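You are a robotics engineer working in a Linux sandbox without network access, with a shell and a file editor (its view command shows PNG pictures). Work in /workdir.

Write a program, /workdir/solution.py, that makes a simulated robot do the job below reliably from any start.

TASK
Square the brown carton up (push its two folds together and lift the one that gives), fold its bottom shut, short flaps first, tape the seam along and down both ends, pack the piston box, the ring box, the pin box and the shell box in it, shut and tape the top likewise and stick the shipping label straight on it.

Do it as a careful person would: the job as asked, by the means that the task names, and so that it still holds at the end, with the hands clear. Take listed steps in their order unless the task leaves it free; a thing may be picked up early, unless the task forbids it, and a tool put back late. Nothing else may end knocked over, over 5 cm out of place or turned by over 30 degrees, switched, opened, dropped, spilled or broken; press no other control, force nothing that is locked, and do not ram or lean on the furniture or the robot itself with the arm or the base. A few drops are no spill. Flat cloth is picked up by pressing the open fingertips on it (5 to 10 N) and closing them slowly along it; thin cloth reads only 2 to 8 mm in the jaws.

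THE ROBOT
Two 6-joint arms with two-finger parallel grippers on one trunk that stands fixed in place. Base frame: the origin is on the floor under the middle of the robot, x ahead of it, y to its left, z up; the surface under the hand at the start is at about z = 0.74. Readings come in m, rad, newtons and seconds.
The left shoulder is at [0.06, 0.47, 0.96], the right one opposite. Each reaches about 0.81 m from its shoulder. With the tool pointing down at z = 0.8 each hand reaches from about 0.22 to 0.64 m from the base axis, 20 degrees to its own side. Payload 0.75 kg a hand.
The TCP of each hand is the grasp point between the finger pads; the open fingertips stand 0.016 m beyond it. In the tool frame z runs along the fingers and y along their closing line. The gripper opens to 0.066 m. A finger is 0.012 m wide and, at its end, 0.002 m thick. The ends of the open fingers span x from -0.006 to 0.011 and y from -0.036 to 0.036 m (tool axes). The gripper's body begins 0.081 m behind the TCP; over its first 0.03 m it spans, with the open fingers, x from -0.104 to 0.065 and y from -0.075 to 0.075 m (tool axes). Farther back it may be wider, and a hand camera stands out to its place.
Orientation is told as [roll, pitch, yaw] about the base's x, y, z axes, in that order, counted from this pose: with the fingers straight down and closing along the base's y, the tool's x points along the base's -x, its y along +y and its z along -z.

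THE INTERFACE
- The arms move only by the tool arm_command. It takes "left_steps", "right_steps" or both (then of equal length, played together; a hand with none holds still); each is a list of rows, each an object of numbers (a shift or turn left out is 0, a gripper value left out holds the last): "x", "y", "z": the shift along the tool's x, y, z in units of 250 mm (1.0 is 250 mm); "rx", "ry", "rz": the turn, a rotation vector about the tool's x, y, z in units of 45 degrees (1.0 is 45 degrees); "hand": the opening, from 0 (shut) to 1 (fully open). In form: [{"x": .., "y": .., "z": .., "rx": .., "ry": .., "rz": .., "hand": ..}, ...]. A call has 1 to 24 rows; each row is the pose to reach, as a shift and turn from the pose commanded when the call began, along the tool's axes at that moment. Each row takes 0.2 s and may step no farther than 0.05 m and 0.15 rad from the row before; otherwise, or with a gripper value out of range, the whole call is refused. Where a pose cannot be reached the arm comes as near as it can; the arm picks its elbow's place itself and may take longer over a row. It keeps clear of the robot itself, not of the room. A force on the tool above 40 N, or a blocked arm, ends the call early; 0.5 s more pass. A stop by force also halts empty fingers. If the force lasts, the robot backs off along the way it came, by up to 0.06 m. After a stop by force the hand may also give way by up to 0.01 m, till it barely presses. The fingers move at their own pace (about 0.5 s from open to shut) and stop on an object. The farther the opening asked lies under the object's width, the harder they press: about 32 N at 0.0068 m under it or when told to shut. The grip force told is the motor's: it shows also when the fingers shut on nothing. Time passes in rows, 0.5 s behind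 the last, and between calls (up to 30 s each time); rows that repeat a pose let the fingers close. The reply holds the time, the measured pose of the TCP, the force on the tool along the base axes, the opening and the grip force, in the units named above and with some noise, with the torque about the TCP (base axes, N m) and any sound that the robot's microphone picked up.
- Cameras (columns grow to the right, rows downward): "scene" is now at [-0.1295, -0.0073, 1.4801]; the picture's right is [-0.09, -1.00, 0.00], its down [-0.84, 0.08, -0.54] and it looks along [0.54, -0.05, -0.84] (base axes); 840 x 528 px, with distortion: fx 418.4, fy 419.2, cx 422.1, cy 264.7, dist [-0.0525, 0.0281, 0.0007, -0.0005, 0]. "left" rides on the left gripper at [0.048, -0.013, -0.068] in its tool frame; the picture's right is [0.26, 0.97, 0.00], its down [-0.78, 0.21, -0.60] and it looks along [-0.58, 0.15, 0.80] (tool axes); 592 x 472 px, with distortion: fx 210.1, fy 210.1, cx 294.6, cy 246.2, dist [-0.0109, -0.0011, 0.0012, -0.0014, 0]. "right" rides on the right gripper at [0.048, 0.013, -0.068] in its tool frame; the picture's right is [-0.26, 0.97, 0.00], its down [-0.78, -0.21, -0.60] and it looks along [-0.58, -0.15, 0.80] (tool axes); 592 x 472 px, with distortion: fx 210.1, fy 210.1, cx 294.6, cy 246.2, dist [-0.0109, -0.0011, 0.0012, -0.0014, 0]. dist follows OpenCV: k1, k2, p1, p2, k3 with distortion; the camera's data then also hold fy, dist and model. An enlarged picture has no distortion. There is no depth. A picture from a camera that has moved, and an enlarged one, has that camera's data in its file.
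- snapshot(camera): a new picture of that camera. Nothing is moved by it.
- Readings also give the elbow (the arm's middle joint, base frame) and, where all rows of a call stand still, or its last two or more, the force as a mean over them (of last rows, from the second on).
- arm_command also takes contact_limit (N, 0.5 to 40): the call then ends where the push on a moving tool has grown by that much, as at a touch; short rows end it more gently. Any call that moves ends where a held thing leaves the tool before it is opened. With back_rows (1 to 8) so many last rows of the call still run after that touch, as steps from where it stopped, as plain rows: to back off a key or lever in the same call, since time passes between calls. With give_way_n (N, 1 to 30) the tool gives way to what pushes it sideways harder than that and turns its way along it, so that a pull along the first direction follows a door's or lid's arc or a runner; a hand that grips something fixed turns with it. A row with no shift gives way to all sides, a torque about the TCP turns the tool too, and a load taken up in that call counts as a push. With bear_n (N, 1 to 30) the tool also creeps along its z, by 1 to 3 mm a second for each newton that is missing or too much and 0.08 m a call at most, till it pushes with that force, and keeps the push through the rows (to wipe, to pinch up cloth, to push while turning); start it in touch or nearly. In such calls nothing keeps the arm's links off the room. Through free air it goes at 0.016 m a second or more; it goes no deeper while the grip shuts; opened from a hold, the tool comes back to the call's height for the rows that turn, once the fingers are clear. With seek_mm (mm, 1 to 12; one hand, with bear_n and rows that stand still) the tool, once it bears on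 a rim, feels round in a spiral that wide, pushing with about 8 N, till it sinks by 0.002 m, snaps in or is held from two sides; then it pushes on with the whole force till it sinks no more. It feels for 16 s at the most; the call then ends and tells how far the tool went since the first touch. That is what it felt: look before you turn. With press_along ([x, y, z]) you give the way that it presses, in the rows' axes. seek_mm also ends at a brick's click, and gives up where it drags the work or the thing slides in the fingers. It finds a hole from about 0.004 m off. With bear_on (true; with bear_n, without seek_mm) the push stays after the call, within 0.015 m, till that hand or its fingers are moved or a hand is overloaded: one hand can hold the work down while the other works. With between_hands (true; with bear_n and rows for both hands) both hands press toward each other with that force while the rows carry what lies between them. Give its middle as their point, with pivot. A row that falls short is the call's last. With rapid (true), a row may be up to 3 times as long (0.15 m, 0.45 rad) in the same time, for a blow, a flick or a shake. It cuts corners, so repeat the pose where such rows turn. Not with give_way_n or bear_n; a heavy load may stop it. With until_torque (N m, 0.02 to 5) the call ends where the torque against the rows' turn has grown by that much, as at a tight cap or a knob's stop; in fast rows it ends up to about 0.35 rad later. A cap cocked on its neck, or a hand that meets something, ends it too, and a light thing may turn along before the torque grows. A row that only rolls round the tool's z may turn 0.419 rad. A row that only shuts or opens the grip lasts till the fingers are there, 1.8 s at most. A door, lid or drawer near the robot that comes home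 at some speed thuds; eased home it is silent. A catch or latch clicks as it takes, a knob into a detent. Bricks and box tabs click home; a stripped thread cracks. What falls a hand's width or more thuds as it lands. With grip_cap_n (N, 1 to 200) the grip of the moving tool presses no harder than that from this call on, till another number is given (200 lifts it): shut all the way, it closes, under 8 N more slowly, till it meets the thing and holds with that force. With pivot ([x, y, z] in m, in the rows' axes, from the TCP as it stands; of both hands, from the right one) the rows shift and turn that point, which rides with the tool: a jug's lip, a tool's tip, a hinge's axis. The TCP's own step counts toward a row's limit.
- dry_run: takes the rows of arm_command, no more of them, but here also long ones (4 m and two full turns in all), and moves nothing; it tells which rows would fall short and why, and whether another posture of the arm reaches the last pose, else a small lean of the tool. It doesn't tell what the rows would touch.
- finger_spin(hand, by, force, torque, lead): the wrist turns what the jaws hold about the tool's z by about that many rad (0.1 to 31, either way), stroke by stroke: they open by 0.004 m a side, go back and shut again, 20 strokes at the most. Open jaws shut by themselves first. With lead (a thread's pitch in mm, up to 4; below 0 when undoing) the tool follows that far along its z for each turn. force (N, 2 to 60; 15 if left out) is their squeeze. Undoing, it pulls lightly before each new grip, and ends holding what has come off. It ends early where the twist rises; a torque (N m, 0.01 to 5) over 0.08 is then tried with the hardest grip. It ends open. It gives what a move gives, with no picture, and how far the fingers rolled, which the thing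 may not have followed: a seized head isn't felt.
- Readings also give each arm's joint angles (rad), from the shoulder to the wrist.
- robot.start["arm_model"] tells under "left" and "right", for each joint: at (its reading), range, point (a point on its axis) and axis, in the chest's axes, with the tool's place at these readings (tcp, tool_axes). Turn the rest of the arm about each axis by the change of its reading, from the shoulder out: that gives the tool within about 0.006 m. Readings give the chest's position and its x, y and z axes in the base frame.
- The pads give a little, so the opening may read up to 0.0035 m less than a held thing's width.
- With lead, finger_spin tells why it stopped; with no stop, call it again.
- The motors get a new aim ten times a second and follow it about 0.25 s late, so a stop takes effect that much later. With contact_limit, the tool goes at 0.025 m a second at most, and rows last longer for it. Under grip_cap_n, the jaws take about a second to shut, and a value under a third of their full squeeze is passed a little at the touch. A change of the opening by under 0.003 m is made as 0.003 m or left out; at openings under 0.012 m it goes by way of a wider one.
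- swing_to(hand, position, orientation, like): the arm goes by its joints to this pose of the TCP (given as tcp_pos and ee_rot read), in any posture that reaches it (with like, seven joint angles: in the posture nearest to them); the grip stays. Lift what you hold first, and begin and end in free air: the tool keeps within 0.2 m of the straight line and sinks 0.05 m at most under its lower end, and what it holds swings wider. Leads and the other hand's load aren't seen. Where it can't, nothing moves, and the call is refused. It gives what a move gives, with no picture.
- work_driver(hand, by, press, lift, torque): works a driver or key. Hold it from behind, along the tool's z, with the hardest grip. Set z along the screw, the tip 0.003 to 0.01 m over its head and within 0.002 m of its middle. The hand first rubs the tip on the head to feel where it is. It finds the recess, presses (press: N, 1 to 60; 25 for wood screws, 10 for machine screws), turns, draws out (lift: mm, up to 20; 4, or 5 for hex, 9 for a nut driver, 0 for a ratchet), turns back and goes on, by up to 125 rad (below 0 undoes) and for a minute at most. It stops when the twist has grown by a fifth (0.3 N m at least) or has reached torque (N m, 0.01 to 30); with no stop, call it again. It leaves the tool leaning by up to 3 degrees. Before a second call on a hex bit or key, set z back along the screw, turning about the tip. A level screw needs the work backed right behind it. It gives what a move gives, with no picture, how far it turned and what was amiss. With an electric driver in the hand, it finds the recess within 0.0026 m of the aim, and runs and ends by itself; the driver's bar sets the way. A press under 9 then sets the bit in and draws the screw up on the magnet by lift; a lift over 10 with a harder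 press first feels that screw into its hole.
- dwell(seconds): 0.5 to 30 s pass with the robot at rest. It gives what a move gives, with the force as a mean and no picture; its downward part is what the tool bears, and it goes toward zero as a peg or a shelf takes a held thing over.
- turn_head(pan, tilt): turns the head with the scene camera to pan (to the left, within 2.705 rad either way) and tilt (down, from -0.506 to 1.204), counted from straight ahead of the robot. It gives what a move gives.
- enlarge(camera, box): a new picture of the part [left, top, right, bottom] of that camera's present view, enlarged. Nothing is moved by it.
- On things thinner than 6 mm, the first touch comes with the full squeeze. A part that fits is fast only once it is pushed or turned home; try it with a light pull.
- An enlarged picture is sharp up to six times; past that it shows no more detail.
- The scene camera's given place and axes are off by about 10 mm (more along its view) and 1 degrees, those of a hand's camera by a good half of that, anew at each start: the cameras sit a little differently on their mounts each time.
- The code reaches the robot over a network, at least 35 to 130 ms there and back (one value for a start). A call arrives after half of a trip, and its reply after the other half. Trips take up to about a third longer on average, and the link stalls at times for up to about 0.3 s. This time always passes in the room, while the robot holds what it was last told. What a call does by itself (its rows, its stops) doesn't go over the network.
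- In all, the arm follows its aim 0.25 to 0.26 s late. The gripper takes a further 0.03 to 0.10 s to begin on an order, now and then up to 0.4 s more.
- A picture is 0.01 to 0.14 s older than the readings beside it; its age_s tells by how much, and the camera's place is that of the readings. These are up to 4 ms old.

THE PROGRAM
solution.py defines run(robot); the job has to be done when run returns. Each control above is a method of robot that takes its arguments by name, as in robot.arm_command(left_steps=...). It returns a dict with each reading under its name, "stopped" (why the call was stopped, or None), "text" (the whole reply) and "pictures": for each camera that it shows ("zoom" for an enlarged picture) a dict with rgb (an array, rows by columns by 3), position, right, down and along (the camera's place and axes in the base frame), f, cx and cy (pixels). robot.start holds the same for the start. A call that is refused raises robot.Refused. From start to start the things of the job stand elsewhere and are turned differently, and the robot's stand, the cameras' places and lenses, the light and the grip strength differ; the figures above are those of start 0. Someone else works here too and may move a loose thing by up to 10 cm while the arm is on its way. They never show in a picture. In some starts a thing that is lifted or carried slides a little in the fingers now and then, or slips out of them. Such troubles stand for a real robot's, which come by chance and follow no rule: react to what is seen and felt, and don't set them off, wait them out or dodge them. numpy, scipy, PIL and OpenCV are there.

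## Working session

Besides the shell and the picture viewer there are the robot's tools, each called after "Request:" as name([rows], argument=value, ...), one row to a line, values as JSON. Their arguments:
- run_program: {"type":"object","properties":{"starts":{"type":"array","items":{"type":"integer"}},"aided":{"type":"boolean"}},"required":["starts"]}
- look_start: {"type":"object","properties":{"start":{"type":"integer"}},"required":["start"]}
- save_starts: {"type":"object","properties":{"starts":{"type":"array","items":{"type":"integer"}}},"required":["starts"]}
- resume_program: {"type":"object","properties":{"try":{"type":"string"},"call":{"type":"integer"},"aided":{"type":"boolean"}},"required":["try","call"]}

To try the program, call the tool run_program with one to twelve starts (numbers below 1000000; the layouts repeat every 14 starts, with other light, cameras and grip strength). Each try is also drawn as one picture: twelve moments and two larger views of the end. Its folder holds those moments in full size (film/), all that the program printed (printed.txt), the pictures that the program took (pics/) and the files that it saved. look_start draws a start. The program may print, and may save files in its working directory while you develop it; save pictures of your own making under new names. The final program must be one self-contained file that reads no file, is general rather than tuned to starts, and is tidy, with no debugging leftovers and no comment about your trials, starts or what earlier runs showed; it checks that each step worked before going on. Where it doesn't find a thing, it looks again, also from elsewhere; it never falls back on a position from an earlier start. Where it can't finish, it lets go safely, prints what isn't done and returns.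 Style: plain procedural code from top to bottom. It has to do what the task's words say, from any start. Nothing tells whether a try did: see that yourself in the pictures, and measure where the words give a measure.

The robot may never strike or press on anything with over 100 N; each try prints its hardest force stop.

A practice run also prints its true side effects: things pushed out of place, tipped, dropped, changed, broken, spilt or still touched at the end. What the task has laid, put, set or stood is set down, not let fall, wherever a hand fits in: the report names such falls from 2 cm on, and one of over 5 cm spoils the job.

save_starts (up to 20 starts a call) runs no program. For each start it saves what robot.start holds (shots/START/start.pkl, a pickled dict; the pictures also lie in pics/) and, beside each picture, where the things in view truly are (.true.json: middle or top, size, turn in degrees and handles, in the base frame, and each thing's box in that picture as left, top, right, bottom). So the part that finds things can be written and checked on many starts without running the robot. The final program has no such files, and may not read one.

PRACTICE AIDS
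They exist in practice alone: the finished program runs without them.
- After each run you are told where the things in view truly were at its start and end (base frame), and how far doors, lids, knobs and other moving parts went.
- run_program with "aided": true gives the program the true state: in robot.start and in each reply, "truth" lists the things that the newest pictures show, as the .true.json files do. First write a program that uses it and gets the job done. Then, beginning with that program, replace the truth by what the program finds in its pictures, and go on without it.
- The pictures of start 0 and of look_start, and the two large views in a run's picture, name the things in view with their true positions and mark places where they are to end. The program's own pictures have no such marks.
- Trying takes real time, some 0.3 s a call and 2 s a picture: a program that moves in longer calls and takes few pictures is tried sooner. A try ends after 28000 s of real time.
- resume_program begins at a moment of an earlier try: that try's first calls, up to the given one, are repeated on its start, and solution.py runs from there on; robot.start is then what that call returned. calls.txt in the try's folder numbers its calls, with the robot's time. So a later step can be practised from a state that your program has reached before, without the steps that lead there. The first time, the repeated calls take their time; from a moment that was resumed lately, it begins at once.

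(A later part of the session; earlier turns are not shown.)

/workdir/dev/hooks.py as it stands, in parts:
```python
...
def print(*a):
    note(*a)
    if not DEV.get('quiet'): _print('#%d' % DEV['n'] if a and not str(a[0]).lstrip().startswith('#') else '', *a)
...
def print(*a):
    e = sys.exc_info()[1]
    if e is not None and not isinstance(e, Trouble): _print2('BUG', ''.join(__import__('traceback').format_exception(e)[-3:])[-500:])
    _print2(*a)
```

```bash
cd /workdir/runs; python3 - <<'E'
import glob,cv2,numpy as np,os
rows=[]
for d in sorted(glob.glob('090_start*')):
    fs=sorted(glob.glob(d+'/pics/*.png'),key=lambda f:int(os.path.basename(f).split('_')[0]))
    ks=[(int(os.path.basename(f).split('_')[0]),os.path.basename(f).split('_')[1][:-4],f) for f in fs][3:]
    pairs=[i for i in range(len(ks)-1) if ks[i][1]=='left' and ks[i+1][1]=='right' and ks[i+1][0]==ks[i][0]+1]
    last=pairs[-1]; inside=max(i for i in range(last) if ks[i][1]=='left' and i not in pairs)
    im=cv2.resize(cv2.imread(ks[inside][2]),(394,314),interpolation=cv2.INTER_AREA)
    cv2.putText(im,d[-4:],(3,300),0,0.7,(255,255,255),2); rows.append(im)
    print(d,[k[0:2] for k in ks[inside-4:inside+4]])
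cv2.imwrite('/workdir/m3.png',np.vstack([np.hstack(rows[i:i+4]) for i in (0,4,8)]))
E
grep -n "def contents\|def check_packed\|def pack" -A22 ../solution.py | head -150
```

```text
090_start4000 [(461, 'left'), (463, 'left'), (469, 'scene'), (470, 'zoom'), (478, 'left'), (481, 'scene'), (482, 'zoom'), (485, 'scene')]
090_start4001 [(438, 'left'), (440, 'left'), (446, 'scene'), (447, 'zoom'), (455, 'left'), (458, 'scene'), (459, 'zoom'), (463, 'scene')]
090_start4002 [(490, 'left'), (492, 'left'), (501, 'scene'), (502, 'zoom'), (510, 'left'), (513, 'scene'), (514, 'zoom'), (517, 'scene')]
090_start4003 [(488, 'left'), (490, 'left'), (497, 'scene'), (498, 'zoom'), (506, 'left'), (509, 'scene'), (510, 'zoom'), (513, 'scene')]
090_start4004 [(482, 'left'), (484, 'left'), (490, 'scene'), (491, 'zoom'), (499, 'left'), (502, 'scene'), (503, 'zoom'), (506, 'scene')]
090_start4005 [(542, 'left'), (544, 'left'), (551, 'scene'), (552, 'zoom'), (560, 'left'), (563, 'scene'), (564, 'zoom'), (567, 'scene')]
090_start4006 [(610, 'left'), (612, 'left'), (618, 'scene'), (619, 'zoom'), (627, 'left'), (630, 'scene'), (631, 'zoom'), (635, 'scene')]
090_start4007 [(556, 'left'), (558, 'left'), (563, 'scene'), (564, 'zoom'), (574, 'left'), (577, 'scene'), (578, 'zoom'), (581, 'scene')]
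090_start4008 [(497, 'left'), (499, 'left'), (505, 'scene'), (506, 'zoom'), (513, 'left'), (516, 'scene'), (517, 'zoom'), (520, 'scene')]
090_start4009 [(531, 'left'), (533, 'left'), (540, 'scene'), (541, 'zoom'), (549, 'left'), (552, 'scene'), (553, 'zoom'), (556, 'scene')]
090_start4011 [(495, 'left'), (497, 'left'), (503, 'scene'), (504, 'zoom'), (512, 'left'), (515, 'scene'), (516, 'zoom'), (519, 'scene')]
090_start4012 [(535, 'left'), (537, 'left'), (543, 'scene'), (544, 'zoom'), (552, 'left'), (555, 'scene'), (556, 'zoom'), (559, 'scene')]
2134:def packing_hold(name, solids):
2135-    """A hold across the box's longest side that suits its place in the carton, or None."""
2136-    B, half = S['things'][name][0]
2137-    holds = [(hold, width) for hold, width in box_holds(half, [SLOTS[name][3]]) if width > 2 * max(half[:2]) - 0.001]
2138-    scores = [margin('left', from_above('left', B @ hold), OPEN, solids) for hold, _ in holds]
2139-    return holds[np.argmax(scores)] if max(scores) > 0.3 else None
2140-
2141-
2142-def shows_inside(view, name, C):
2143-    """Whether the picture shows the box's colour within the carton."""
2144-    floor, mouth = (drawn(view, [block(raised(C, z), (-0.095, -0.068, 0), (0.095, 0.068, 0.001))])
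2145-                    for z in (0.03, ON_BOTTOM))
2146-    return (view[BOXES[name][0]] & floor & mouth).sum() > 30
2147-
2148-
2149-def lies_inside(name, C):
2150-    """Look into the carton from above with the left hand."""
2151-    path = slot_path('pin box', C, vec(*BOXES['pin box'][1]) / 2)[:2]
2152-    goto({'left': path}, {'left': OPEN})
2153-    advance({'left': path[1]}, 0.1)
2154-    inside = shows_inside(look('left'), name, C)
2155-    advance({'left': path[0]}, 0.15)
2156-    park()
--
2160:def pack_box(name):
2161-    C = see_standing()
2162-    if name in S['dropped'] and lies_inside(name, C):
2163-        del S['things'][name]
2164-        return
2165-    if moved(C, S['packing'], 0.03, 10):
2166-        C = slide(S['packing'])
2167-    carton = open_solid(C)
2168-    see_box(name)
2169-    if packing_hold(name, obstacles(name) + [carton]) is None:
2170-        shift_box(name, [(carton[0], carton[1] + 0.05)], carton)
2171-    hold = packing_hold(name, obstacles(name) + [carton])
2172-    if hold is None:
2173-        raise Trouble('the left hand cannot take the %s' % name)
2174-    path = slot_path(name, C, S['things'][name][0][1])
2175-    pick_box('left', name, *hold)
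2176-    check_standing()
2177-    put_box('left', name, path, hold[1])
2178-    if not shows_inside(look('left'), name, C):
2179-        lose('left', name)
2180-    advance({'left': path[0]}, 0.15)
2181-    park()
2182-    del S['things'][name]
```

View /workdir/m3.png

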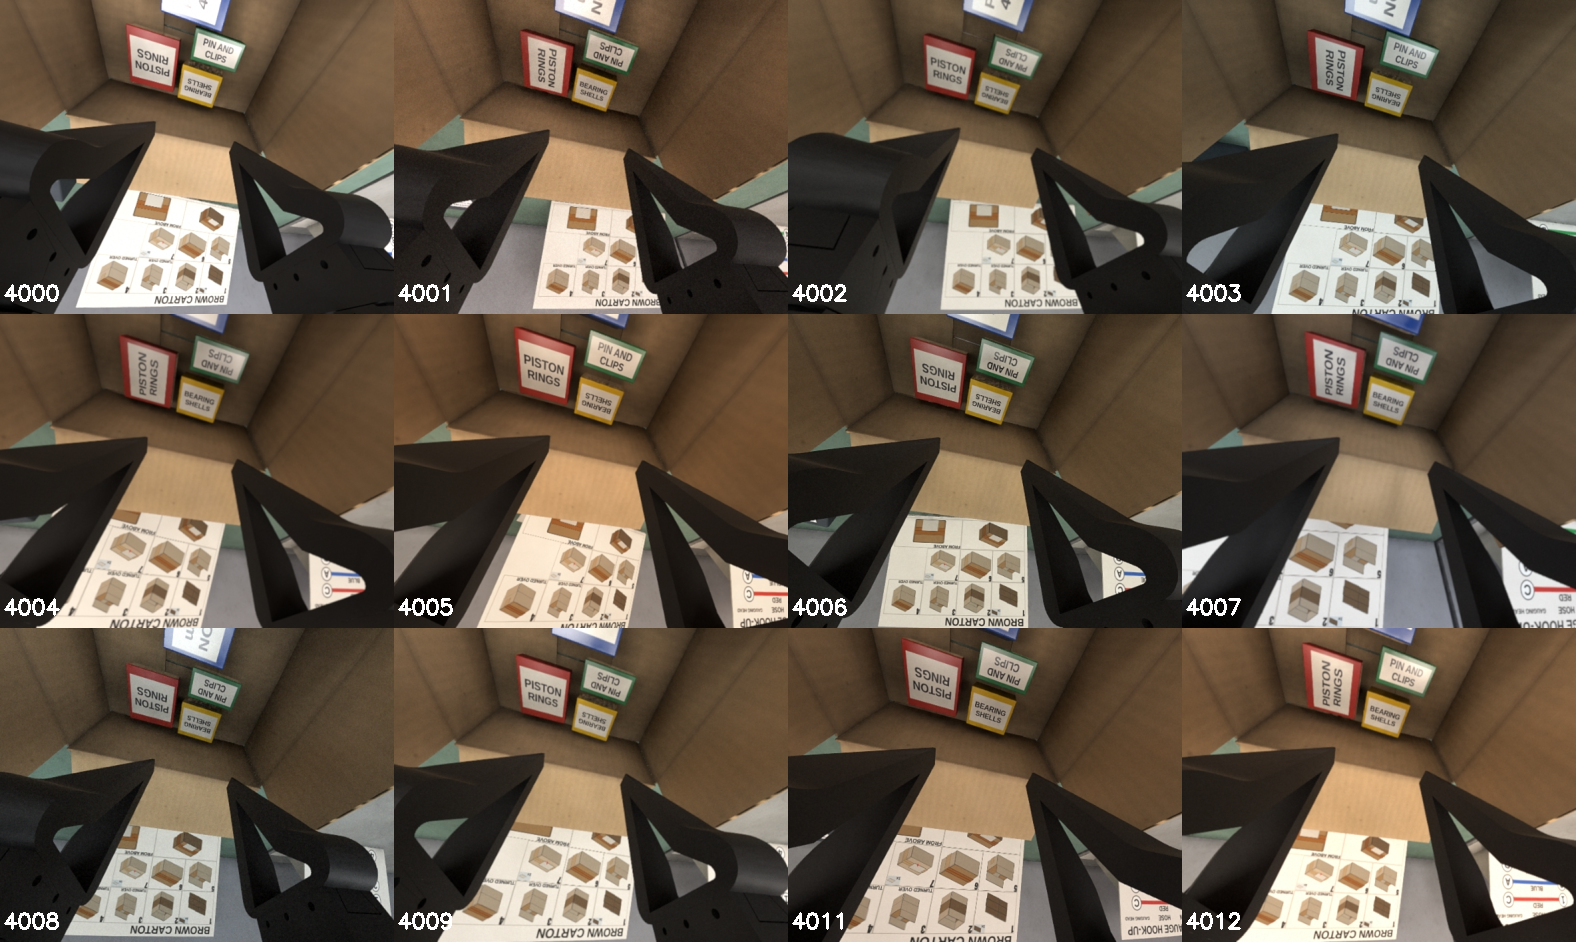

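View /workdir/runs/090_start4006/film.png

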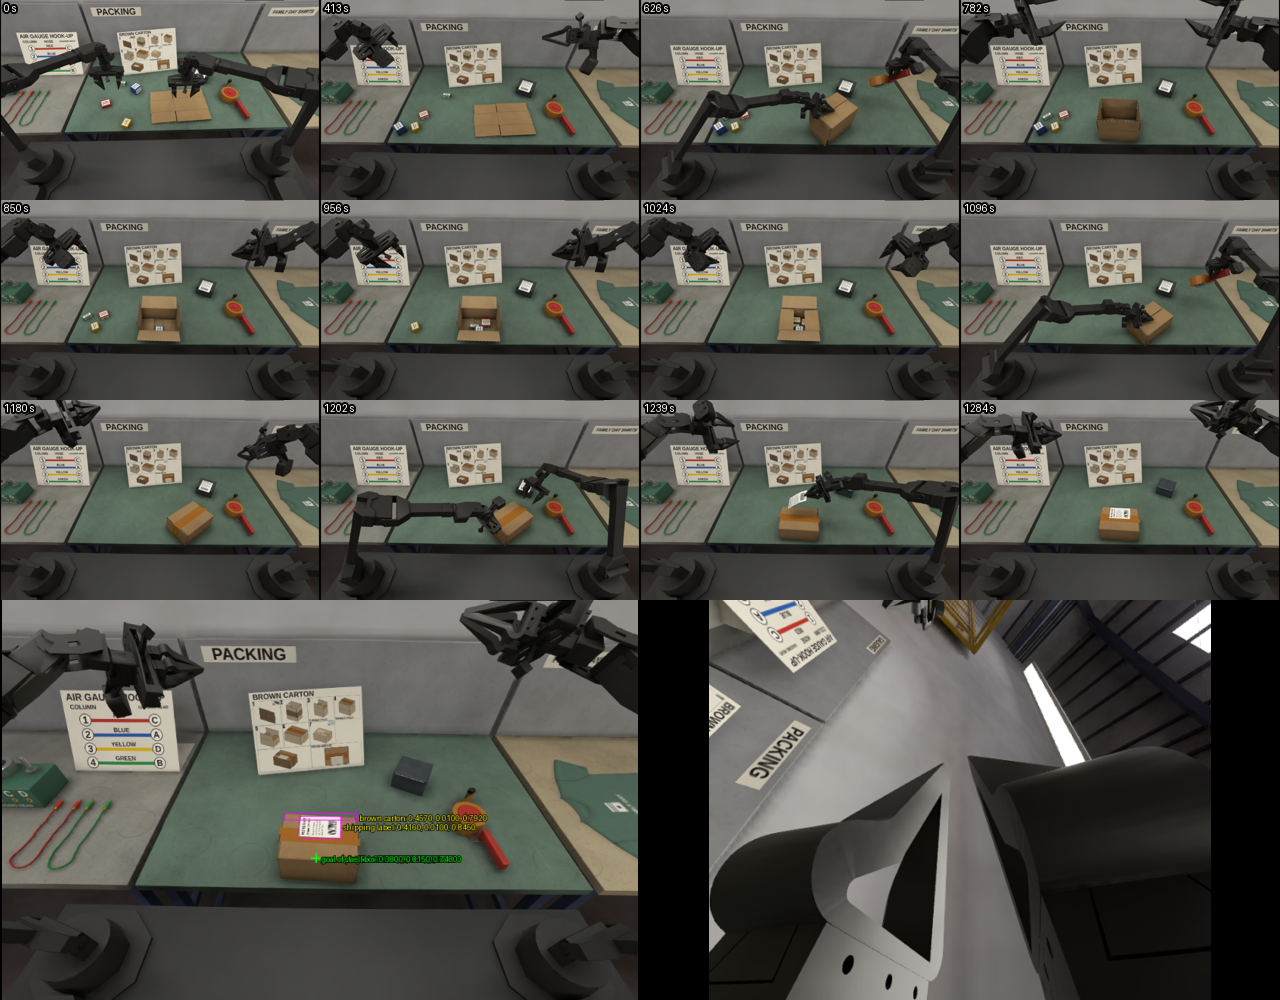

